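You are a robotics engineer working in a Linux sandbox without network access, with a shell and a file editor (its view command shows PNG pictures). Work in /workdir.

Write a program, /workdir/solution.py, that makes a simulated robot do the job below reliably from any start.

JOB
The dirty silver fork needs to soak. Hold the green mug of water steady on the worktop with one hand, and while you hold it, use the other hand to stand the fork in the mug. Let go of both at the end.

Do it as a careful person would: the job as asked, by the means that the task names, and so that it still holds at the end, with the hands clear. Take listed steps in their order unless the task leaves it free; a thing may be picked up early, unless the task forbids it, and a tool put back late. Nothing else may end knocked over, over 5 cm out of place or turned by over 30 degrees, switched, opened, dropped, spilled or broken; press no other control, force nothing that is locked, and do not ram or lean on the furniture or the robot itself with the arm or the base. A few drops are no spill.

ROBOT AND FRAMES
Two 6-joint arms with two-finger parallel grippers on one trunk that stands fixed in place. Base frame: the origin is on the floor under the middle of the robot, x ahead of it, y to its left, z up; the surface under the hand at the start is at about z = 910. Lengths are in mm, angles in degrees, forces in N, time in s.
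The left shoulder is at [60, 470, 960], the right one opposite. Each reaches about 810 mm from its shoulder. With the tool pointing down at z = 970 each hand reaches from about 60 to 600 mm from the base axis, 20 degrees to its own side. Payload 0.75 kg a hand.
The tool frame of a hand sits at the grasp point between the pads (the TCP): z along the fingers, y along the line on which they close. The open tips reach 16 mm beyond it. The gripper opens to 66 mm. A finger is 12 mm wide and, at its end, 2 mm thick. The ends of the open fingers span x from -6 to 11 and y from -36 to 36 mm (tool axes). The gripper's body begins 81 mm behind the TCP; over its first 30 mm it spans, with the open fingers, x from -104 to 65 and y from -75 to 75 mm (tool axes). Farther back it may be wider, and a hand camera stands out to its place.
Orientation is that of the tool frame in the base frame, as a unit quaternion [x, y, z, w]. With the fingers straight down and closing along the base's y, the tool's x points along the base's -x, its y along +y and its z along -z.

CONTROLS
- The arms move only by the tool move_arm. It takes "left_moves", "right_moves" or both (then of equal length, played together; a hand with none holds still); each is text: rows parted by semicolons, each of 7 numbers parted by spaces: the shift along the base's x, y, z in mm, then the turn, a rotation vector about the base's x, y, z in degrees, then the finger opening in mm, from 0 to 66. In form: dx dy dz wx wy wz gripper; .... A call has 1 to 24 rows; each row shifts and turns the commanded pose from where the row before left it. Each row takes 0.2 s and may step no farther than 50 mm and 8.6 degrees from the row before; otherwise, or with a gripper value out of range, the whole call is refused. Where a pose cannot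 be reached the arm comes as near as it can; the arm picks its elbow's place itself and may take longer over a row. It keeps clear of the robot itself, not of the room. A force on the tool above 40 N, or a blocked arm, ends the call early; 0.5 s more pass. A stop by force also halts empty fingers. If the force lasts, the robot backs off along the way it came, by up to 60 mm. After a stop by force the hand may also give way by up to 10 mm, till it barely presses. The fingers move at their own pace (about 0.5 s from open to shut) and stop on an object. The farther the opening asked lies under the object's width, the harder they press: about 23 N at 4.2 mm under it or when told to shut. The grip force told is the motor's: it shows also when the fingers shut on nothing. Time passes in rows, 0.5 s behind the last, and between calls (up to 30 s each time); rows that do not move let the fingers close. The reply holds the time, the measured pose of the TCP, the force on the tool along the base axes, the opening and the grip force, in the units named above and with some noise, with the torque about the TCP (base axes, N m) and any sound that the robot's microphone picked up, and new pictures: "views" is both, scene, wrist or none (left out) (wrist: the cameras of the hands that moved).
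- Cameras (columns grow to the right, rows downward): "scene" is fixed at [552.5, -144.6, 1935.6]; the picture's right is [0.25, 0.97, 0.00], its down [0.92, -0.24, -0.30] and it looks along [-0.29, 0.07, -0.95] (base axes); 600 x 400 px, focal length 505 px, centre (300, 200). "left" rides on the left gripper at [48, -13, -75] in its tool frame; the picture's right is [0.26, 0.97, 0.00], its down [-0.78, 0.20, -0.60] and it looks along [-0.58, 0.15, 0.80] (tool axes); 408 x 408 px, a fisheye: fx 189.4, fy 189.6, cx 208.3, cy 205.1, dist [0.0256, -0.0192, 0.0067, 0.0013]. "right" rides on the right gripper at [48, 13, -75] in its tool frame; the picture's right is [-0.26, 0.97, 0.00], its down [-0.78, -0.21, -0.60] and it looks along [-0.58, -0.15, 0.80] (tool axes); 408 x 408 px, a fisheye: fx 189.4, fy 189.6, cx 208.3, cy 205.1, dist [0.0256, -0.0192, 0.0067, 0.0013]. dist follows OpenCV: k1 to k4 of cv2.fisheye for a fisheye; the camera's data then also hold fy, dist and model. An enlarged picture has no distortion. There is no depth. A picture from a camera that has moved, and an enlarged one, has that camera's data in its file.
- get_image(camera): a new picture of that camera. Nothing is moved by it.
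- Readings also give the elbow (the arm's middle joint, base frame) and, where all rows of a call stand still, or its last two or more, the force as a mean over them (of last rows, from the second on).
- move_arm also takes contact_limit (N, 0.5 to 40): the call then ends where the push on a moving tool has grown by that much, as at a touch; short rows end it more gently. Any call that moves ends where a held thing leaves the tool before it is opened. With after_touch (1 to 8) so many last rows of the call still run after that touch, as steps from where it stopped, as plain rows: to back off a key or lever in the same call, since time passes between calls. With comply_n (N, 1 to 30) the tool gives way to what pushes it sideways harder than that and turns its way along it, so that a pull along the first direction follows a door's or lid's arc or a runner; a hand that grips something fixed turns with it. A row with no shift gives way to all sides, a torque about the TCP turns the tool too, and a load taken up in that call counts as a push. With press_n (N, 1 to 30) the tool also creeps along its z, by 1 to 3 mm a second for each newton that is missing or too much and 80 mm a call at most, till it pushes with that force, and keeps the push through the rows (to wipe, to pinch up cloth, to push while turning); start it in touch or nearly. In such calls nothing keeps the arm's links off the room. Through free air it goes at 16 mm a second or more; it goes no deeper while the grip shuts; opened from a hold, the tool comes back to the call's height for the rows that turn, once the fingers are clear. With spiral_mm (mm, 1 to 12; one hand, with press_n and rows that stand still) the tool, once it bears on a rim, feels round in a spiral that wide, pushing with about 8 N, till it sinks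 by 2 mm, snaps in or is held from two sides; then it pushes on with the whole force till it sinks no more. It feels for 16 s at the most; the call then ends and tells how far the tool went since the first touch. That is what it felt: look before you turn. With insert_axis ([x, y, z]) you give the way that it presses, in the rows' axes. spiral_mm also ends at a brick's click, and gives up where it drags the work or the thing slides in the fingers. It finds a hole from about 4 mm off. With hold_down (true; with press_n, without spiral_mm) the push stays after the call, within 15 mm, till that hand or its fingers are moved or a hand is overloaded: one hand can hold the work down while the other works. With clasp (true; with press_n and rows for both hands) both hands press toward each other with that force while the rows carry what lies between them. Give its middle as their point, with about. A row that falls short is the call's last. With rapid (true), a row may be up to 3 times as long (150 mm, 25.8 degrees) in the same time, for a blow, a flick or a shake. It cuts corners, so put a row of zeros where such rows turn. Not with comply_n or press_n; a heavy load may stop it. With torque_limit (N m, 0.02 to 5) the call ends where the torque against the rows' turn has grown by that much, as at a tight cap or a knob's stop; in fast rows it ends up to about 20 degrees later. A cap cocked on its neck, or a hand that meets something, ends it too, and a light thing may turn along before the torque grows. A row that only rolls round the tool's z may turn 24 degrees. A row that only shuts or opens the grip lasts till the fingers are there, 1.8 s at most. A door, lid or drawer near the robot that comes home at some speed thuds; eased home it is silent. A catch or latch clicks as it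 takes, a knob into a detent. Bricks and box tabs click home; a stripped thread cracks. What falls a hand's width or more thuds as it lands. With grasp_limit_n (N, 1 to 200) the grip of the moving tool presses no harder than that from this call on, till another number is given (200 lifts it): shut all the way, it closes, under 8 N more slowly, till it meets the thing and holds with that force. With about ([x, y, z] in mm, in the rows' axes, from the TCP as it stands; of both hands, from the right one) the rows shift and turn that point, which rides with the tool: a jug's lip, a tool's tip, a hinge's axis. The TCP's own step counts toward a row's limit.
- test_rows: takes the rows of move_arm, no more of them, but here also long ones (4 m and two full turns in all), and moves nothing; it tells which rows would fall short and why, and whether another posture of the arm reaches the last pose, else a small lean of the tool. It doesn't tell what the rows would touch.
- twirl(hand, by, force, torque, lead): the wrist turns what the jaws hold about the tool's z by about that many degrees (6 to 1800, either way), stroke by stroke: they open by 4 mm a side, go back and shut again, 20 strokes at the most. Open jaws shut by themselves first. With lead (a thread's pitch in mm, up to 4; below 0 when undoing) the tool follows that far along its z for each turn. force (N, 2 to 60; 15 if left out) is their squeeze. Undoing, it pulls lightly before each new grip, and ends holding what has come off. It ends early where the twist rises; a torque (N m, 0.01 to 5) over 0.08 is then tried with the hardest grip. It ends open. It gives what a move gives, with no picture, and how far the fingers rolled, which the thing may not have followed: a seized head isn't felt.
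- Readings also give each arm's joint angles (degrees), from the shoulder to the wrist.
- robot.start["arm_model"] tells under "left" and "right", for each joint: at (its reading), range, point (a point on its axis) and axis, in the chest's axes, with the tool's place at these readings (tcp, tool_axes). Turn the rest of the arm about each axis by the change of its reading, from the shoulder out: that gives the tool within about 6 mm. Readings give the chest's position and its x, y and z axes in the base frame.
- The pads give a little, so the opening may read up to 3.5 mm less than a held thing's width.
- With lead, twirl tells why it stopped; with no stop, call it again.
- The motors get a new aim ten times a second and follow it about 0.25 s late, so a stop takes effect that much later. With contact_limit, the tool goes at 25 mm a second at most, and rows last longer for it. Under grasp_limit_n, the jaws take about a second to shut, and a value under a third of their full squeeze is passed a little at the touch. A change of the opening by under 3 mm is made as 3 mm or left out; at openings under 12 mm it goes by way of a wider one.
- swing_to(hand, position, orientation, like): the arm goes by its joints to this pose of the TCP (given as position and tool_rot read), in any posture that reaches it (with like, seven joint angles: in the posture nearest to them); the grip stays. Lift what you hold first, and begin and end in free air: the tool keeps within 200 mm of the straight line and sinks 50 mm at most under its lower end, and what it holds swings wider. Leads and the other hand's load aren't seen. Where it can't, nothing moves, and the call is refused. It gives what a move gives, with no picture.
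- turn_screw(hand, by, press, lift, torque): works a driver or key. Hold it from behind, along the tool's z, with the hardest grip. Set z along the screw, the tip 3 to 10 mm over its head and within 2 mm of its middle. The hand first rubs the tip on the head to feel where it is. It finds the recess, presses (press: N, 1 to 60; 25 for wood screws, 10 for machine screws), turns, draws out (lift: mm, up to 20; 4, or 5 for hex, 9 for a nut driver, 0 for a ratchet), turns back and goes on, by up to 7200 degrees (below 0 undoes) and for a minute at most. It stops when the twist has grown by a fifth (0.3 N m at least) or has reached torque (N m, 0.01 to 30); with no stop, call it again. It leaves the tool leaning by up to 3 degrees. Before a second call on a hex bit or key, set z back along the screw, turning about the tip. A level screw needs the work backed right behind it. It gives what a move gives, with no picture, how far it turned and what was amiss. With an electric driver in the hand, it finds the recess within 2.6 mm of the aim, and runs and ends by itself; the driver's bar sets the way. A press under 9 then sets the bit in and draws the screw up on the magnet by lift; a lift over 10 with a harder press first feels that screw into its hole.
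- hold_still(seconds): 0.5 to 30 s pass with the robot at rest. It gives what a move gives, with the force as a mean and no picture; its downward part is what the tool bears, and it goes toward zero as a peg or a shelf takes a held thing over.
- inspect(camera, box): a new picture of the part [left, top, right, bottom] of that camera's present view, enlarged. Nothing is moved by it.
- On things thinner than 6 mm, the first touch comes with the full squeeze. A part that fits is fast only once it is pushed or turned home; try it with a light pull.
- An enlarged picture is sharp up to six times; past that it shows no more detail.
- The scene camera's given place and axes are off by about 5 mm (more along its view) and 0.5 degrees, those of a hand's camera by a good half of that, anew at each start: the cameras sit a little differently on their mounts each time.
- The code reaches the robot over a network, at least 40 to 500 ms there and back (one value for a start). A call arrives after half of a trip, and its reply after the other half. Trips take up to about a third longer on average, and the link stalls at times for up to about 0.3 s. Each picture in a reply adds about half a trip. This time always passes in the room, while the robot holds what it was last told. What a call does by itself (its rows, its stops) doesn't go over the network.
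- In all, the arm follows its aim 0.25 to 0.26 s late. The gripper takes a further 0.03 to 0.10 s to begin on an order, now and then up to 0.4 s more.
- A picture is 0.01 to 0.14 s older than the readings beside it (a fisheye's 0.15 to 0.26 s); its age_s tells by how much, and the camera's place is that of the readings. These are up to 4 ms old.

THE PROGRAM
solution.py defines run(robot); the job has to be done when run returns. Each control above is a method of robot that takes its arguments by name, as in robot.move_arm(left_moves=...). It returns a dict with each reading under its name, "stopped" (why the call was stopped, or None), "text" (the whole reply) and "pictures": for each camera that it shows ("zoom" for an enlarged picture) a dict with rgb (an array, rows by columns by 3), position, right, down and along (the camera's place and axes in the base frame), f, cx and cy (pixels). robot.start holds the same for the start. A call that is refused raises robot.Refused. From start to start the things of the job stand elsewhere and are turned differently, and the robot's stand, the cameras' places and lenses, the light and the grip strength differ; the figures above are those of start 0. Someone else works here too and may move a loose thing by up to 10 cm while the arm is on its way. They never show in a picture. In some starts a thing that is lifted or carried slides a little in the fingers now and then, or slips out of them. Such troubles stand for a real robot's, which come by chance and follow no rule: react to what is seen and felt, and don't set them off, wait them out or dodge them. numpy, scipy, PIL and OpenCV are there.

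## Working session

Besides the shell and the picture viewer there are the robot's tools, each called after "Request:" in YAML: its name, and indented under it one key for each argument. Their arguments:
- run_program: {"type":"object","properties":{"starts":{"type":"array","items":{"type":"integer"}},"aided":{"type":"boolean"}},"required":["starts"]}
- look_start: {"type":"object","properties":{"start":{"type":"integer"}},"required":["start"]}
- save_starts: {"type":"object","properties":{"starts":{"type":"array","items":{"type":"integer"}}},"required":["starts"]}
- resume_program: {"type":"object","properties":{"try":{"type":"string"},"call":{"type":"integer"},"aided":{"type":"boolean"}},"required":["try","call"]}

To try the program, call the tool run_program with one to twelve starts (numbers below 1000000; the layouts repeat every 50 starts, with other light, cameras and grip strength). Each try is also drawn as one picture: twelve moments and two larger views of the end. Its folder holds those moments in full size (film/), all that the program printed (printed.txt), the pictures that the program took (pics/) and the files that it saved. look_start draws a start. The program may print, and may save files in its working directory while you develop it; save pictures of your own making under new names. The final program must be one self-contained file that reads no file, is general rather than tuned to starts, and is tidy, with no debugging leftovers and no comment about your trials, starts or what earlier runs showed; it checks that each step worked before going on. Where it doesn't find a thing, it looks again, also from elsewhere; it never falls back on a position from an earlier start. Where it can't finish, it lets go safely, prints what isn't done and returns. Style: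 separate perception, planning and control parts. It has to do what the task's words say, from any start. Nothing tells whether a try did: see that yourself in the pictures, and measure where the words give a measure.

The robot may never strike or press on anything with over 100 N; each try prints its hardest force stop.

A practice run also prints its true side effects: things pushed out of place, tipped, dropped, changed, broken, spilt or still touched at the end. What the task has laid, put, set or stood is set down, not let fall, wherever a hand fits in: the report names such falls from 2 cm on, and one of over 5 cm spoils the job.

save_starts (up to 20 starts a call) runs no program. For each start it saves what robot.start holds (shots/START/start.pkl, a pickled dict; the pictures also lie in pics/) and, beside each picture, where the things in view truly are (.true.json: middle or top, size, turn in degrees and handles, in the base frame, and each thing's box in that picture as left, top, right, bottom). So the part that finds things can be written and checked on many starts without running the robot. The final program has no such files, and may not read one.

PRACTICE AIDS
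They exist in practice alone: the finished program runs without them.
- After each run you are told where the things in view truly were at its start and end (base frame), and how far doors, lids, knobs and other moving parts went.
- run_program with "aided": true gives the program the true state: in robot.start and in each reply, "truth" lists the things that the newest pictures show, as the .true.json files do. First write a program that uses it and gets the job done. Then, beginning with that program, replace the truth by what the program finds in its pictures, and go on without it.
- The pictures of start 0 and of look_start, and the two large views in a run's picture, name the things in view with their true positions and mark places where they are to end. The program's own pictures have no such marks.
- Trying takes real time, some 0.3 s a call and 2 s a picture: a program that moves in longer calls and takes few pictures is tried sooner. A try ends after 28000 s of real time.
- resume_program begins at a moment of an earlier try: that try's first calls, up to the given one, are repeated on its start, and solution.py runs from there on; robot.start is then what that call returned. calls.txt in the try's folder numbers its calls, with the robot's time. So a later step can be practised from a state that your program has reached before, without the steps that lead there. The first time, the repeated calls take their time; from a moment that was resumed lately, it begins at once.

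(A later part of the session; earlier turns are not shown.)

```bash
cd /workdir && cat src/00_head.py src/10_see.py
```

```text
"""Stand the dirty fork in the green mug while the other hand holds the mug steady.

Parts: shapes and geometry, perception (pictures to poses), planning (poses to grips and
paths), control (the arms), and the job, which checks each step before it takes the next.
Lengths are in mm, angles in degrees, forces in N; poses are 4 x 4 matrices in the base frame.
"""
import contextlib
import copy
import itertools
from dataclasses import dataclass

import cv2
import numpy as np
from scipy import ndimage
from scipy.linalg import block_diag
from scipy.spatial.transform import Rotation

HANDS = ("left", "right")
WORKTOP = 910.0
X, Y, Z = np.eye(3)


# ======================================================================================
# Geometry
# ======================================================================================

def unit(v):
    v = np.asarray(v, float)
    return v / np.maximum(np.linalg.norm(v, axis=-1, keepdims=True), 1e-9)


def wrap(angle):
    return (angle + 180.0) % 360.0 - 180.0


def heading(angle):
    """The level unit vector that points this way."""
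    a = np.radians(angle)
    return np.stack([np.cos(a), np.sin(a), np.zeros_like(a)], -1)


def bearing(v):
    return np.degrees(np.arctan2(v[..., 1], v[..., 0]))


def turn(rotvec):
    """The pose that turns by this rotation vector."""
    rotvec = np.asarray(rotvec, float)
    pose = np.tile(np.eye(4), rotvec.shape[:-1] + (1, 1))
    matrices = Rotation.from_rotvec(rotvec.reshape(-1, 3), degrees=True).as_matrix()
    pose[..., :3, :3] = matrices.reshape(rotvec.shape[:-1] + (3, 3))
    return pose


def about(axis, angle):
    return turn(np.asarray(angle, float)[..., None] * axis)


def shift(offset):
    offset = np.asarray(offset, float)
    pose = np.tile(np.eye(4), offset.shape[:-1] + (1, 1))
    pose[..., :3, 3] = offset
    return pose


def place(pose):
    return pose[..., :3, 3]


def carry(pose, points):
    """Points given in a pose's frame, in the frame that the pose is given in."""
    return np.asarray(points, float) @ np.swapaxes(pose[..., :3, :3], -1, -2) + place(pose)[..., None, :]


def spot(pose, point):
    return carry(pose, [point])[..., 0, :]


def inverse(pose):
    return np.linalg.inv(pose)


def gap(start, goal):
    """The shift and the rotation vector, in base axes, that lead from one pose to another."""
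    rotvec = Rotation.from_matrix(goal[:3, :3] @ start[:3, :3].T).as_rotvec(degrees=True)
    return np.concatenate([place(goal) - place(start), rotvec])


def nudge(pose, step):
    """The pose after a step such as gap() gives."""
    moved = turn(step[3:]) @ pose
    moved[:3, 3] = place(pose) + step[:3]
    return moved


def standing(x, y, yaw):
    """The pose of a thing that rests on the worktop."""
    return shift(np.stack(np.broadcast_arrays(x, y, WORKTOP), -1)) @ about(Z, yaw)


def yaw_of(pose):
    return bearing(pose[..., :3, 0])


def grid(*values):
    """Every combination of the values, one array for each kind."""
    return np.array(list(itertools.product(*values)), float).T


# ======================================================================================
# Shapes
# ======================================================================================

# The mug's frame: origin under its middle, x toward the handle, z up.
MUG_RADIUS, MUG_FOOT_RADIUS, MUG_BORE = 39.3, 37.8, 35.3
MUG_HEIGHT, MUG_FLOOR = 95.0, 6.0
HANDLE_WIDTH, HANDLE_THICKNESS = 14.0, 7.5
HANDLE_LINE = np.array([(r, 0.0, z) for r, z in [
    (42, 78.5), (47, 81), (54, 82), (60, 80), (65.5, 76), (70, 70), (72.5, 63), (73, 56),
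    (72, 48.5), (69, 40), (64.5, 32.5), (58.5, 26), (51, 21), (43, 18)]])

# The fork's frame as it lies face up: origin under its middle, x toward the tines, z up.
# Its profile: x, the height of the blade and half its width.
FORK_PROFILE = np.array([
    (-97.5, 1.5, 1.5), (-95, 1.5, 4.3), (-90, 1.5, 5.6), (-80, 1.8, 5.4), (-60, 3.4, 4.9),
    (-45, 5.3, 4.5), (-27, 7.5, 3.9), (-5, 10.5, 2.9), (5, 11.8, 2.5), (15, 12.4, 2.9),
    (20, 12.2, 4.0), (25, 11.3, 6.1), (30, 10.0, 8.3), (35, 8.2, 10.3), (40, 6.2, 11.6),
    (47, 3.7, 12.3), (55, 1.8, 12.2), (62, 1.3, 12.1), (68, 2.2, 12.0), (75, 5.2, 11.8),
    (85, 11.8, 11.5), (97.5, 20.8, 11.0)])
FORK_END, FORK_TINES_ROOT = 97.5, 51.0
FORK_TIP = np.array([FORK_END, 0.0, 20.8])
FORK_RISE = 5.7  # by how much the line from the handle's end to the tips rises


def fork_height(x):
    return np.interp(x, FORK_PROFILE[:, 0], FORK_PROFILE[:, 1])


def fork_half_width(x):
    return np.interp(x, FORK_PROFILE[:, 0], FORK_PROFILE[:, 2])


def fork_points(x, y=0.0):
    x, y = np.broadcast_arrays(np.asarray(x, float), y)
    return np.stack([x, y, fork_height(x)], -1)


def fork_balls():
    """Balls (x, y, z, radius) that cover the fork."""
    x = np.linspace(-92, 88, 11)
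    return np.column_stack([fork_points(x), np.maximum(fork_half_width(x), 5.0)])


# The tool's frame is the robot's: z along the fingers, y along the line on which they close.
OPEN = 66.0
TIP_REACH, TIP_HALF_WIDTH = 16.0, 6.0
FINGER_SECTIONS = [  # z, half the distance of the two balls, their radius
    (11, 4.0, 3.0), (2, 6.0, 4.5), (-8, 7.0, 6.3), (-20, 8.5, 8.5), (-36, 11.0, 11.5),
    (-54, 15.0, 13.0), (-72, 9.0, 13.0)]
FINGER_BALLS = 4 * len(FINGER_SECTIONS)


def hand_balls(hand, opening):
    """Balls (x, y, z, radius) that cover a gripper: first the fingers, from the tips on."""
    fingers = [(sx * x, sy * (opening / 2 + 0.85 * r), z, r)
               for z, x, r in FINGER_SECTIONS for sx in (-1, 1) for sy in (-1, 1)]
    rail = [(x, y, -96, 21) for x in (-10, 10) for y in (-58, -29, 0, 29, 58)]
    cameras = [(-88, 0, -116, 32), (-50, 0, -118, 22), (53, 13 if hand == "right" else -13, -78, 15)]
    wrist = [(0, 0, -135, 38), (0, 0, -170, 38), (0, 0, -200, 40)]
    return np.array(fingers + rail + cameras + wrist, float)


def carry_balls(pose, balls):
    centres = carry(pose, balls[:, :3])
    return np.concatenate([centres, np.broadcast_to(balls[:, 3:], centres.shape[:-1] + (1,))], -1)


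# ======================================================================================
# Perception
# ======================================================================================

def blur(image, sigma):
    return cv2.GaussianBlur(image, (0, 0), sigma, borderType=cv2.BORDER_REPLICATE)


def slopes(image, sigma):
    """How much the image changes over sigma pixels, to the right and downward."""
    smooth = blur(image, sigma)
    return [cv2.Sobel(smooth, -1, *way, scale=sigma / 8) for way in ((1, 0), (0, 1))]


def peaks(image, sigma):
    """By how much the image stands out from what is round it."""
    return blur(image, sigma) - blur(image, 3 * sigma)


class View:
    """A picture with its camera."""

    def __init__(self, picture):
        self.eye = np.array(picture["position"], float)
        self.axes = np.array([picture["right"], picture["down"], picture["along"]], float)
        self.focal = np.array([picture["f"], picture.get("fy", picture["f"])], float)
        self.centre = np.array([picture["cx"], picture["cy"]], float)
        self.dist = picture.get("dist")
        self.size = np.array(picture["rgb"].shape[1::-1])
        red, green, blue = cv2.split(np.log(blur(picture["rgb"].astype(np.float32), 0.7) + 10))
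        self.light, self.redness, self.warmth = (red + green + blue) / 3, red - green, red - blue
        self.green = np.clip((green - np.maximum(red, blue) - 0.02) / 0.2, 0, 1)
        self.tinge = green - 0.6 * red - 0.4 * blue

    def moved(self, pose):
        """The same picture with its camera carried by this pose."""
        view = copy.copy(self)
        view.eye, view.axes = spot(pose, self.eye), self.axes @ pose[:3, :3].T
        return view

    def pixels(self, points):
        local = ((np.asarray(points) - self.eye) @ self.axes.T).astype(np.float32)
        across, along = local[..., :2], local[..., 2:]
        if self.dist is None:
            across = across / np.maximum(along, 1e-3)
        else:
            radius = np.maximum(np.hypot(across[..., :1], across[..., 1:]), 1e-6)
            angle = np.arctan2(radius, along)
            across = across / radius * angle * np.polyval([*self.dist[::-1], 1], np.minimum(angle, 1.5) ** 2)
        return (across * self.focal + self.centre).astype(np.float32)

    def shows(self, points):
        pixels = self.pixels(points)
        inside = np.all((pixels > 1) & (pixels < self.size - 2), -1)
        return inside if self.dist is None else inside & (np.linalg.norm(pixels - self.centre, axis=-1) < 0.52 * self.size[0])

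    def scale(self, point):
        """Pixels to a mm at this point."""
        side = unit(np.cross(point - self.eye, self.axes[1]))
        return float(np.linalg.norm(self.pixels(point + side) - self.pixels(point)))

    def directions(self, points, ways):
        """How these ways from the points run in the picture, as complex numbers of length 1."""
        return unit(self.pixels(points + 0.5 * ways) - self.pixels(points)) @ [1, 1j]

    def sample(self, image, points, blend=cv2.INTER_LINEAR):
        """The image's values at a table of points; 0 outside it."""
        return cv2.remap(image, self.pixels(points), None, blend)

    def edges(self, scale):
        """Two layers that hold the edges' doubled angle, whichever side is the darker; 1 for a clear edge."""
        gx, gy = slopes(self.light, max(0.35 * scale, 0.8))
        return np.dstack([gx * gx - gy * gy, 2 * gx * gy]) / (gx * gx + gy * gy + 0.02 ** 2)[..., None]

    def hull(self, points):
        return cv2.convexHull(self.pixels(points).astype(np.int32))

    def cover(self, balls):
        """A mask of the pixels that these balls hide."""
        mask = np.zeros(self.light.shape, np.uint8)
        around = unit(grid(*3 * [(-1, -0.4, 0.4, 1)]).T)
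        for ball in balls:
            if (ball[:3] - self.eye) @ self.axes[2] > ball[3]:
                cv2.fillConvexPoly(mask, self.hull(ball[:3] + ball[3] * around), 1)
        return mask

    def box(self, points, margin):
        """The part of the picture that holds the points and so many mm round them; None if few are in it."""
        shown = points[self.shows(points)]
        if len(shown) < 0.2 * len(points):
            return None
        pixels, pad = self.pixels(shown), min(margin * self.scale(shown.mean(0)), 1.3 * margin)
        low, high = np.clip([pixels.min(0) - pad, pixels.max(0) + pad], 0, self.size)
        return [int(v) for v in (*low, *high)]


class ForkSigns:
    """What tells of the fork in a view: its edges, the red-brown dirt on its tines, its grey handle."""

    TINES = np.array([-10.3, -3.45, 3.45, 10.3])
    DIRT = fork_points(74.0)

    def __init__(self, view, near, grey=0.15):
        self.view, self.scale, self.grey = view, view.scale(near), grey
        self.edges = view.edges(self.scale)
        self.dirt = np.clip(view.redness, 0.06, 0.42) / 0.1
        self.dull = np.clip(view.warmth, 0.0, 0.35) / -0.04

    def image(self, fuzz):
        sigma = max(fuzz * self.scale, 0.6)
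        return np.dstack([blur(self.edges, sigma) * (1 + 0.4 * max(sigma - 1, 0)),
                          peaks(self.dirt, max(sigma, 1.2 * self.scale)), peaks(self.dull, max(sigma, 2.5 * self.scale))])

    def marks(self, pose):
        """Points on the fork, and the weight of each of the image's layers at them."""
        x, side = grid(np.r_[-96.5, -95:20:5.0, 20:51:2.5], (-1, 1))
        outline = fork_points(x, side * fork_half_width(x))
        ways = fork_points(x + 1, side * fork_half_width(x + 1)) - outline
        x, y = grid(np.arange(52, 97, 5.5), self.TINES)
        tines, rising = fork_points(x, y), fork_points(x + 1, y) - fork_points(x, y)
        lines = np.concatenate([outline, [fork_points(-FORK_END)], tines + 1.2 * Y, tines - 1.2 * Y])
        ways = np.concatenate([ways, [Y], rising, rising])
        share = np.r_[np.full(len(outline), 0.75 / len(outline)), 0.05, np.full(2 * len(tines), 0.1 / len(tines))]
        turned = -share * self.view.directions(carry(pose, lines), ways @ pose[:3, :3].T) ** 2
        clean, handle = fork_points(*grid((33, 38), (-6, 0, 6))), fork_points(np.arange(-92, 42, 7.0))
        weights = block_diag(np.column_stack([turned.real, turned.imag]),
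                             np.r_[np.full(len(tines), 0.8 / len(tines)), np.full(len(clean), -0.2 / len(clean))][:, None],
                             np.full((len(handle), 1), self.grey / len(handle)))
        return np.concatenate([lines, tines, clean, handle]), weights


class MugSigns:
    """What tells of the mug's body in a view: the outline of its green wall and the green line round its rim."""

    def __init__(self, view, near):
        self.view, self.scale = view, view.scale(near)
        cast = min(np.percentile(view.tinge[view.light >= np.median(view.light)], 35), 0.05)
        self.green = np.clip((view.tinge - cast - 0.02) / 0.17, 0, 1).astype(np.float32)

    def image(self, fuzz):
        sigma = max(fuzz * self.scale, 0.7)
        line = 3 * peaks(self.green, max(sigma, 1.2 * self.scale))
        return np.dstack([*(2.5 * slope for slope in slopes(self.green, sigma)), line])

    def marks(self, pose):
        eye = spot(inverse(pose), self.view.eye)
        toward, half = bearing(eye), np.degrees(np.arccos(MUG_RADIUS / max(np.hypot(*eye[:2]), MUG_RADIUS + 1)))
        near, far = heading(toward + half * np.linspace(-1, 1, 24)), heading(toward + np.linspace(half, 360 - half, 24))
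        rises = np.linspace(8, MUG_HEIGHT - 4, 16)[:, None] * Z
        top = (MUG_HEIGHT - 0.5) * Z
        left, right = (MUG_RADIUS * near[k] + rises for k in (0, -1))
        # Each stretch of the outline runs with the green on its right in the picture.
        stretches = [left, MUG_FOOT_RADIUS * near[::-1] + Z, right[::-1], (MUG_RADIUS - 1) * near + top]
        lines = np.concatenate([(s[1:] + s[:-1]) / 2 for s in stretches])
        ways = np.concatenate([np.diff(s, axis=0) for s in stretches])
        seen = carry(pose, lines)
        lengths = np.linalg.norm(np.cross(ways, unit(lines - eye)), axis=1)
        inward = 1j * self.view.directions(seen, unit(ways) @ pose[:3, :3].T) * lengths
        ring = (MUG_RADIUS - 0.8) * far + top
        open_top = np.clip((eye[2] - MUG_HEIGHT) / np.hypot(*eye[:2]) - 0.2, 0, 1)
        weights = block_diag(np.column_stack([inward.real, inward.imag]),
                             np.full((len(ring), 1), open_top * np.radians(360 - 2 * half) * MUG_RADIUS / len(ring)))
        return np.concatenate([lines, ring]), weights / np.linalg.norm(weights, axis=1).sum()


def match(signs, image, marks, poses):
    """How well the picture agrees with the thing at each of the poses, for each layer of the image."""
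    points, weights = marks
    return (signs.view.sample(image, carry(poses, points)) * weights).sum(1)


def fit(signs, poser, spread, fuzzes=(4, 4, 2.5, 2.5, 1.5, 1.5, 1, 1, 0.6, 0.6, 0.6), first=8000):
    """The pose at which a thing agrees best with its signs in some views, and how well, by view and layer.

    poser makes poses of rows of numbers, which are expected to lie about 0 with this spread."""
    random = np.random.default_rng(0)
    spread = np.asarray(spread, float)
    tried, best, images = 1.2 * random.normal(size=(first, len(spread))), np.zeros((1, len(spread))), {}
    for fuzz in fuzzes:
        if fuzz not in images:
            images[fuzz] = [one.image(fuzz) for one in signs]
        likeliest, poses = poser(best[:1] * spread)[0], poser(tried * spread)
        layers = np.stack([match(one, image, one.marks(likeliest), poses) for one, image in zip(signs, images[fuzz])], 1)
        order = np.argsort(0.006 * (tried ** 2).sum(1) - layers.sum((1, 2)))[:40]
        best = tried[order]
        a, b, c = best[random.integers(len(best), size=(3, 700))]
        tried = np.concatenate([best, a + 0.5 * (b - c) + 0.03 * fuzz * random.normal(size=a.shape)])
    return poser(best[:8].mean(0, keepdims=True) * spread)[0], layers[order[0]]


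def near_pose(pose, pivot=(0.0, 0.0, 0.0)):
    """A poser for shifts along, and turns about, a pose's own axes."""
    return lambda rows: pose @ shift(pivot + rows[:, :3]) @ turn(rows[:, 3:]) @ shift(-np.asarray(pivot))


def fit_mug(view, mug, spread, lift=0.0, tilt=0.0, known_turn=True):
    """The mug's pose in a view, looked for near this pose, and how well its body and its handle are seen."""
    signs = MugSigns(view, spot(mug, 70 * Z))
    fuzzes = ((4, 4, 2.5, 2.5) if tilt else (1.5,)) + (1.5, 1.5, 1, 1, 0.6, 0.6)
    body, layers = fit([signs], near_pose(mug, 70 * Z), (spread, spread, lift, tilt, tilt, 0), fuzzes, 12000)

    circle = MUG_RADIUS * heading(np.arange(0, 360, 10.0))
    hull = view.hull(carry(body, np.concatenate([circle, circle + MUG_HEIGHT * Z])))
    outline = cv2.polylines(np.ones_like(view.green), [hull], True, 0, int(4 * signs.scale) + 1)
    beyond = cv2.fillConvexPoly(outline * (2 * view.green - 1), hull, 0)
    edges = blur(view.edges(signs.scale) * outline[..., None], signs.scale)

    turns = np.arange(-15, 15.1, 0.5) if known_turn else np.arange(0, 360.0)
    poses = body @ about(Z, turns)
    line = carry(poses, HANDLE_LINE)
    middle, ways = line[:, 1:-1], unit(line[:, 2:] - line[:, :-2])
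    side = unit(np.cross(ways, middle - view.eye))
    broad = np.sum(side * poses[:, None, :3, 1], -1, keepdims=True) ** 2
    half = side / 2 * np.sqrt(broad * HANDLE_WIDTH ** 2 + (1 - broad) * HANDLE_THICKNESS ** 2)
    green = np.mean([view.sample(beyond, middle + k * half) for k in (-0.8, 0, 0.8)], (0, 2))
    edge = np.mean([view.sample(edges, middle + k * half) @ [1, -1j] * -view.directions(middle, ways) ** 2
                    for k in (-1, 1)], (0, 2)).real
    best = np.argmax(green + edge - known_turn * 0.03 * (turns / 5) ** 2)
    return poses[best], layers.sum(), green[best] + edge[best]


def fit_fork(view, fork, spread, twist, lift=0.0, tilt=0.0):
    """The lying fork's pose in a view, looked for near this pose, and how well its outline and its dirt are seen."""
    pose, (layers,) = fit([ForkSigns(view, place(fork))], near_pose(fork), (spread, spread, lift, tilt, tilt, twist))
    return pose, layers[:2].sum(), layers[2]


def fit_held_fork(view, tool, held):
    """The fork's pose in the tool, after it may have slid or swung in the fingers, and how well it is seen."""
    pinch = spot(inverse(held), 10 * Z)
    signs = ForkSigns(view.moved(inverse(tool)), spot(held, 30 * X), grey=0)
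    pose, (layers,) = fit([signs], near_pose(held, pinch), (9, 2, 2.5, 2, 5, 1.5))
    return pose, layers[:2].sum(), layers[2]


def fit_raised_fork(views, fork, spread, tilt):
    """The pose of the fork in the air, looked for near this pose, and how well each view shows it there."""
    signs = [ForkSigns(view, spot(fork, ForkSigns.DIRT), grey=0) for view in views]
    foot = shift(spot(fork, ForkSigns.DIRT))
    poser = lambda rows: foot @ shift(rows[:, :3]) @ turn(rows[:, 3:]) @ inverse(foot) @ fork
    pose, layers = fit(signs, poser, (*spread, tilt, tilt, tilt), (6, 4, 4, 2.5, 2.5, 1.5, 1.5, 1, 1, 0.6, 0.6))
    return pose, layers[:, :2].sum(1), layers[:, 2]


def scan(signs, groups, cap):
    """The best score and pose of all; each group holds poses that are turned about alike."""
    image = signs.image(2.5)
    scores = [np.minimum(match(signs, image, signs.marks(poses[len(poses) // 2]), poses), cap).sum(1) for poses in groups]
    group = np.argmax([score.max() for score in scores])
    return scores[group].max(), groups[group][scores[group].argmax()]


def fit_standing_fork(view, mug):
    """The pose of a fork that leans in the mug, and how well its outline and its dirt are seen."""
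    signs = ForkSigns(view, spot(mug, 60 * Z), grey=0)
    rim = view.hull(carry(mug, (MUG_BORE + 2) * heading(np.arange(0, 360, 10.0)) + MUG_HEIGHT * Z))
    of_mug = cv2.polylines((view.green > 0.5).astype(np.uint8), [rim], True, 1, int(4 * signs.scale) + 1)
    signs.edges[ndimage.binary_dilation(of_mug, iterations=int(2 * signs.scale) + 1)] = 0
    ahead, aside, lean = grid((-30, -23, -16), (-8, -4, 0, 4, 8), (24, 29, 34, 39, 44))
    leaning = shift(np.column_stack([ahead, aside, 0 * lean + MUG_FLOOR + 2])) @ about(Y, lean)
    upright = about(Y, 90.0 + FORK_RISE) @ shift(-FORK_TIP)
    _, fork = scan(signs, [mug @ about(Z, toward) @ leaning @ about(Z, facing) @ upright
                           for toward, facing in grid(np.arange(0, 360, 3), (0, 180)).T], [1, 1, 0.15, 0])
    pose, (layers,) = fit([signs], near_pose(fork), (3, 3, 3, 8, 2, 2), (2.5, 1.5, 1.5, 1, 1, 0.6, 0.6))
    return pose, layers[:2].sum(), layers[2]
```

```bash
cd /workdir && cat src/12_map.py src/20_eyes.py src/40_control.py
```

```text
# ---- Looking over the whole worktop ---------------------------------------------------

CELL = 4.0
MAP_X, MAP_Y = np.arange(120, 901, CELL), np.arange(-760, 761, CELL)


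def level(height):
    """The points of the worktop's map, at this height above it."""
    return np.stack(np.broadcast_arrays(MAP_X[:, None], MAP_Y, WORKTOP + height), -1)


def disc(radius):
    return cv2.getStructuringElement(cv2.MORPH_ELLIPSE, (2 * int(radius + 0.5) + 1,) * 2)


def open_worktop(view, known=0):
    """A mask of the smooth, evenly coloured stretch of worktop; what is known already counts as part of it."""
    points = level(0)[(MAP_X > 320) & (MAP_X < 580)][:, np.abs(MAP_Y) < 420]
    light, redness = (view.sample(image, points)[view.shows(points)] for image in (view.light, view.redness))
    lit = light > np.percentile(light, 80) - 0.5
    light, redness = np.median(light[lit]), np.median(redness[lit])
    marked = ((np.hypot(*slopes(view.light, 1.0)) > 0.045) | (np.hypot(*slopes(view.warmth, 1.2)) > 0.028)
              | (view.light < light - 0.7)
              | (np.abs(blur(view.redness, 1.2) - redness) > 0.06) & (view.light < light + 0.15))
    scale = view.scale(points[view.shows(points)].mean(0))
    patches = ndimage.label(marked & (known == 0))[0]
    plain = (patches == 0) | (np.bincount(patches.ravel())[patches] < 60 * scale ** 2)
    stretches = ndimage.label(cv2.morphologyEx(plain.astype(np.uint8), cv2.MORPH_OPEN, disc(14 * scale)))[0]
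    sizes = np.bincount(view.sample(stretches.astype(np.float32), points, cv2.INTER_NEAREST).astype(int).ravel(), minlength=2)
    return (stretches == 1 + sizes[1:].argmax()).astype(np.uint8)


def summits(points, values, least, count):
    """The points at the highest summits of a map, within the robot's reach."""
    values = np.where((points[..., 0] < 760) & (np.abs(points[..., 1]) < 600), values, 0)
    found = (values == ndimage.maximum_filter(values, 17)) & (values > least)
    return points[found][np.argsort(-values[found])[:count]]


def mug_guesses(view):
    """Poses near which the mug may stand: where the view is green, the nearest to the robot's middle first."""
    points = level(65)
    found = summits(points, blur(view.sample(view.green, points) * view.shows(points), 6), 0.03, 6)
    return [standing(x, y, 0.0) for x, y, _ in sorted(found, key=lambda p: np.hypot(p[0] - 400, p[1]))[:3]]


def fork_guesses(view):
    """Poses near which the fork may lie: a red-brown patch on the worktop with a handle to it, the likeliest first."""
    points = level(7)
    shown = view.shows(points)
    redness = view.sample(blur(np.clip(view.redness, 0.02, 0.35), 1.0), points)
    redness = peaks(np.where(shown, redness, np.median(redness[shown])), 2)
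    bare = cv2.filter2D(view.sample(open_worktop(view), points), cv2.CV_32F, disc(12) / disc(12).sum())
    x, y = grid((-6, -3, 0, 3, 6), (-6, -3, 0, 3, 6))
    guesses = []
    for patch in summits(points, redness * (bare > 0.2), 0.005, 6):
        score, pose = scan(ForkSigns(view, patch), [standing(patch[0] + x, patch[1] + y, yaw) @ shift(-66 * X)
                                                    for yaw in np.arange(0, 360, 4.0)], 0.25)
        beside = carry(pose, fork_points(*grid(np.arange(-95, 96, 10), (-26, 26))))
        guesses.append((score + 0.5 * bare[map_index(beside)].mean(), pose))
    return [pose for score, pose in sorted(guesses, key=lambda item: -item[0])[:3]]


def map_index(points):
    return tuple(np.clip(np.rint((points[..., k] - axis[0]) / CELL), 0, len(axis) - 1).astype(int)
                 for k, axis in enumerate((MAP_X, MAP_Y)))


class Worktop:
    """What else stands on the worktop. Whatever is narrow is taken to be low, the rest to be
    as tall as the pictures allow. Later views fill in what the earlier ones don't show."""

    HEIGHTS = np.array([20.0, 50.0, 80.0, 105.0, 130.0])

    def __init__(self, views, robot, mug, fork):
        circle = np.column_stack([26 * heading(np.arange(0, 360, 30.0)), np.full(12, 22.0)])
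        body = np.concatenate([circle + [0, 0, z, 0] for z in (5, 30, 55, 82)])
        handle = np.column_stack([HANDLE_LINE, np.full(len(HANDLE_LINE), 15.0)])
        known = np.concatenate([carry_balls(mug, np.concatenate([body, handle])),
                                carry_balls(fork, fork_balls() + [0, 0, 0, 9])])
        heights, seen = np.zeros(level(0).shape[:2]), np.zeros(level(0).shape[:2], bool)
        for view in views:
            hidden = view.cover(robot + [0, 0, 0, 12])
            bare = open_worktop(view, view.cover(known) | hidden) & (1 - hidden)
            column = np.cumprod([1 - view.sample(bare, level(h)) for h in (0, *self.HEIGHTS[:-1])], 0)
            new = ~seen & view.shows(level(0)) & (view.sample(hidden, level(0)) == 0)
            heights[new], seen = (column * self.HEIGHTS[:, None, None]).max(0)[new], seen | new
        free = seen & (heights == 0)
        self.front = np.median(MAP_X[free[:, np.abs(MAP_Y) < 250].argmax(0)])
        heights[MAP_X < self.front + 20] = 0
        broad = ndimage.binary_opening(heights, disc(30 / CELL))
        heights = np.where(broad, heights, np.minimum(heights, self.HEIGHTS[0]))
        self.free, self.heights = ndimage.distance_transform_edt(free, CELL), heights
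        self.distances = np.dstack([ndimage.distance_transform_edt(heights < h, CELL) for h in self.HEIGHTS])

    def room(self, balls):
        """How much bare worktop there is round these balls."""
        return (self.free[map_index(balls)] - balls[..., 3]).min(-1)

    def headroom(self, balls):
        """How far these balls are from the nearest thing."""
        above = np.maximum(balls[..., 2:3] - WORKTOP - self.HEIGHTS, 0)
        return (np.hypot(self.distances[map_index(balls)], above).min(-1) - balls[..., 3]).min(-1)


# ---- Taking pictures and judging them ------------------------------------------------

def mug_outline(mug):
    ring = MUG_RADIUS * heading(np.arange(0, 360, 30.0))
    return carry(mug, np.concatenate([ring, ring + MUG_HEIGHT * Z, HANDLE_LINE[::3]]))


def fork_outline(fork, start=-FORK_END):
    return carry(fork, fork_points(*grid(np.linspace(start, FORK_END, 20), (-6, 6))))


class Eyes:
    """Finds the mug and the fork. What a hand's camera finds is given as that arm's readings
    have it, errors included, so that the arm can go there by them. None: it isn't seen."""

    def __init__(self, robot, arms):
        self.robot, self.arms = robot, arms
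        self.cameras = {name: View(picture) for name, picture in robot.start["pictures"].items()}
        for hand, arm in arms.items():
            self.cameras[hand] = self.cameras[hand].moved(inverse(arm.pose))

    def picture(self, camera):
        return View(self.robot.get_image(camera=camera)["pictures"][camera])

    def zoom(self, camera, points, margin):
        view = self.cameras[camera]
        box = (view if camera == "scene" else view.moved(self.arms[camera].pose)).box(points, margin)
        return box and View(self.robot.inspect(camera=camera, box=box)["pictures"]["zoom"])

    def find_mug(self, views):
        for camera, view in views.items():
            for guess in mug_guesses(view):
                zoom = self.zoom(camera, mug_outline(guess)[:24], 80)
                if zoom:
                    mug, body, handle = fit_mug(zoom, guess, 32, known_turn=False)
                    if body > 0.2 and handle > 0.2:
                        return mug
        return None

    def find_fork(self, views, mug):
        for camera, view in views.items():
            for guess in fork_guesses(view):
                zoom = self.zoom(camera, fork_outline(guess), 30)
                if zoom:
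                    fork, outline, dirt = fit_fork(zoom, guess, 8, 5)
                    if outline > 0.35 and dirt > 0.1 and mug_clearance(carry_balls(fork, fork_balls()), mug) > -20:
                        return fork
        return None

    def mug_from_above(self, mug):
        """The mug in the scene camera, near where it was."""
        view = self.zoom("scene", mug_outline(mug), 25)
        if view:
            pose, body, _ = fit_mug(view, mug, 14)
            if body > 0.22:
                return pose
        return None

    def mug_from_hand(self, hand, mug, fork=None):
        """The mug in a hand's camera, and that view, put right by where the mug is known to stand."""
        points = mug_outline(mug)
        view = self.zoom(hand, points if fork is None else np.concatenate([points, fork_outline(fork, -50)]), 30)
        if view:
            pose, body, handle = fit_mug(view, mug, 14, 9, 2.5)
            if body > 0.25:
                return pose, view.moved(mug @ inverse(pose))
        return None, None

    def fork_from_hand(self, hand, fork, doubt):
        """The lying fork in a hand's camera, near where it was; doubt is 1 for a first look."""
        view = self.zoom(hand, fork_outline(fork), 35 * doubt)
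        if view:
            pose, outline, dirt = fit_fork(view, fork, 16 * doubt, 5 * doubt, 9 * doubt, 2.5 * doubt)
            if outline > 0.4 and (dirt > 0.08 or not view.shows(spot(pose, ForkSigns.DIRT))):
                return pose
        return None

    def fork_in_hand(self, hand, held):
        """The fork's pose in the tool as it is now, or as it was if the camera doesn't show it well."""
        tool = self.arms[hand].pose
        view = self.zoom(hand, fork_outline(tool @ held), 18)
        if view:
            pose, outline, _ = fit_held_fork(view, tool, held)
            if outline > 0.42:
                return pose
        return held

    def fork_over_mug(self, views, fork):
        """The fork in the air, from views that agree on where the mug stands."""
        pose, outline, dirt = fit_raised_fork(views, fork, (14, 14, 12), 3)
        return pose if ((outline > 0.3) & (outline + np.minimum(dirt, 0.25) > 0.56)).any() else None

    def fork_stands(self, camera, mug):
        view = self.zoom(camera, np.concatenate([mug_outline(mug), leaning_balls(mug)[:, :3]]), 25)
        if not view:
            return False
        mug, body, _ = fit_mug(view, mug, 14) if camera == "scene" else fit_mug(view, mug, 14, 9, 2.5)
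        _, outline, dirt = fit_standing_fork(view, mug)
        return body > 0.2 and outline + min(dirt, 0.15) > (0.26 if camera == "scene" else 0.42)


# ======================================================================================
# Control
# ======================================================================================

class Arm:
    """Moves one arm. Its joints are soft and stick, so the command has to lead each joint by
    its play in the way that it goes, and every move starts from where the tool was read."""

    ROWS = 24

    def __init__(self, robot, kinematics):
        self.robot, self.kinematics, self.hand = robot, kinematics, kinematics.hand
        self.opening, self.lead = OPEN, np.zeros(6)
        self.read(robot.start)

    @staticmethod
    def play(q):
        """How far the command must be ahead of each joint to move it."""
        return np.array([0.1, 1.0 + 0.013 * q[1], 0.6, 0.3, 0.35, 0.05])

    @staticmethod
    def sag(q):
        """How far the command must be off each joint to bear the arm's weight."""
        return np.array([0.0, -0.8 - 0.02 * q[1], 0.0, 0.0, 0.0, 0.0])

    def read(self, reply):
        self.pose = shift(reply[self.hand + "_position"])
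        self.pose[:3, :3] = Rotation.from_quat(reply[self.hand + "_tool_rot"]).as_matrix()
        self.q = self.kinematics.solve(self.pose, like=self.kinematics.angles(reply[self.hand + "_joint angles"]))[0]
        self.width = reply[self.hand + "_width"]
        self.squeeze = reply[self.hand + "_finger_force"]

    def balls(self, held=None):
        return self.kinematics.balls(self.q, self.width, held)

    def send(self, steps, **options):
        """Command these steps, one a row. Returns why the arm was stopped, or None."""
        for first in range(0, len(steps), self.ROWS):
            rows = ";".join(" ".join(f"{v:.3f}" for v in (*step, self.opening))
                            for step in steps[first:first + self.ROWS])
            reply = self.robot.move_arm(**{self.hand + "_moves": rows}, **options)
            self.read(reply)
            if reply["stopped"]:
                self.lead = np.clip(-self.sag(self.q), -self.play(self.q), self.play(self.q))
                return reply["stopped"]
        return None

    def track(self, path):
        """Go through these joint angles, one set a row."""
        lead, aims = self.lead, [self.q + self.lead + self.sag(self.q)]
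        for before, q in zip([self.q] + list(path), path):
            lead = np.clip(lead + 12 * (q - before), -self.play(q), self.play(q))
            aims.append(q + lead + self.sag(q))
        poses, steps = self.kinematics.forward(aims), []
        for step in map(gap, poses, poses[1:]):
            parts = int(max(np.linalg.norm(step[:3]) / 36, np.linalg.norm(step[3:]) / 7)) + 1
            steps += [step / parts] * parts
        stopped = self.send(steps + [np.zeros(6)])
        if not stopped:
            self.lead = np.clip(path[-1] + lead - self.q, -self.play(self.q), self.play(self.q))
        return stopped

    def follow(self, path, pace=28.0):
        """Go along a path of joint angles at about pace mm a row, easing in and out."""
        path = np.concatenate([[self.q], path[1:]])
        poses = self.kinematics.forward(path)
        legs = np.array(list(map(gap, poses, poses[1:])))
        lengths = np.max([np.linalg.norm(legs[:, :3], axis=1), 4.5 * np.linalg.norm(legs[:, 3:], axis=1),
                          4 * np.abs(np.diff(path, axis=0)).max(1)], 0) / pace + 1e-6
        marks = np.concatenate([[0], np.cumsum(lengths)])
        rows = int(np.ceil(marks[-1])) + (2 if marks[-1] > 2 else 1)
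        speeds = np.minimum(np.minimum(np.arange(rows) + 0.4, rows - 0.3 - np.arange(rows)) / 2, 1)
        passed = np.cumsum(speeds) / speeds.sum() * marks[-1]
        return self.track(np.stack([np.interp(passed, marks, joint) for joint in path.T], -1))

    def straight(self, goal, pace=15.0):
        """Go to the goal along a straight line."""
        step, path = gap(self.pose, goal), [self.q]
        for share in np.linspace(0, 1, 2 + int(np.abs(step).max() / 6))[1:]:
            path.append(self.kinematics.solve(nudge(self.pose, share * step), like=path[-1])[0])
        return self.follow(np.array(path), pace)

    def go(self, goal, pace=15.0, within=2.5, tries=5):
        """Go straight to the goal, again while the soft joints leave the tool off it."""
        lag = np.zeros(3)
        for _ in range(tries):
            stopped = self.straight(goal, pace)
            error = gap(self.pose, goal)
            lag += error[:3]
            if stopped or np.linalg.norm(lag) > 35 or np.linalg.norm(error * [1, 1, 1, 1.5, 1.5, 1.5]) < within:
                break
        return stopped

    def sink(self, rows=8):
        """Creep straight down while nothing bears the tool. Returns how far it sank."""
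        pose, q = self.pose, self.q
        self.send(np.zeros((rows, 6)), press_n=3, insert_axis=[0, 0, -1])
        self.lead = np.clip(self.lead + 12 * (self.q - q), -self.play(q), self.play(q))
        return place(pose)[2] - place(self.pose)[2]

    def touch_down(self, floor):
        """Creep down till the tool, or what it holds, rests on something. False if it passes the floor."""
        while self.sink() > 0.8:
            if place(self.pose)[2] < floor:
                return False
        return True

    def grip(self, opening, rows=3, **options):
        self.opening = opening
        return self.send(np.zeros((rows, 6)), **options)

    def pinch(self, force):
        """Shut the fingers with their ends kept down on the worktop."""
        return self.grip(0, rows=4, press_n=3, insert_axis=[0, 0, -1], grasp_limit_n=force)
```

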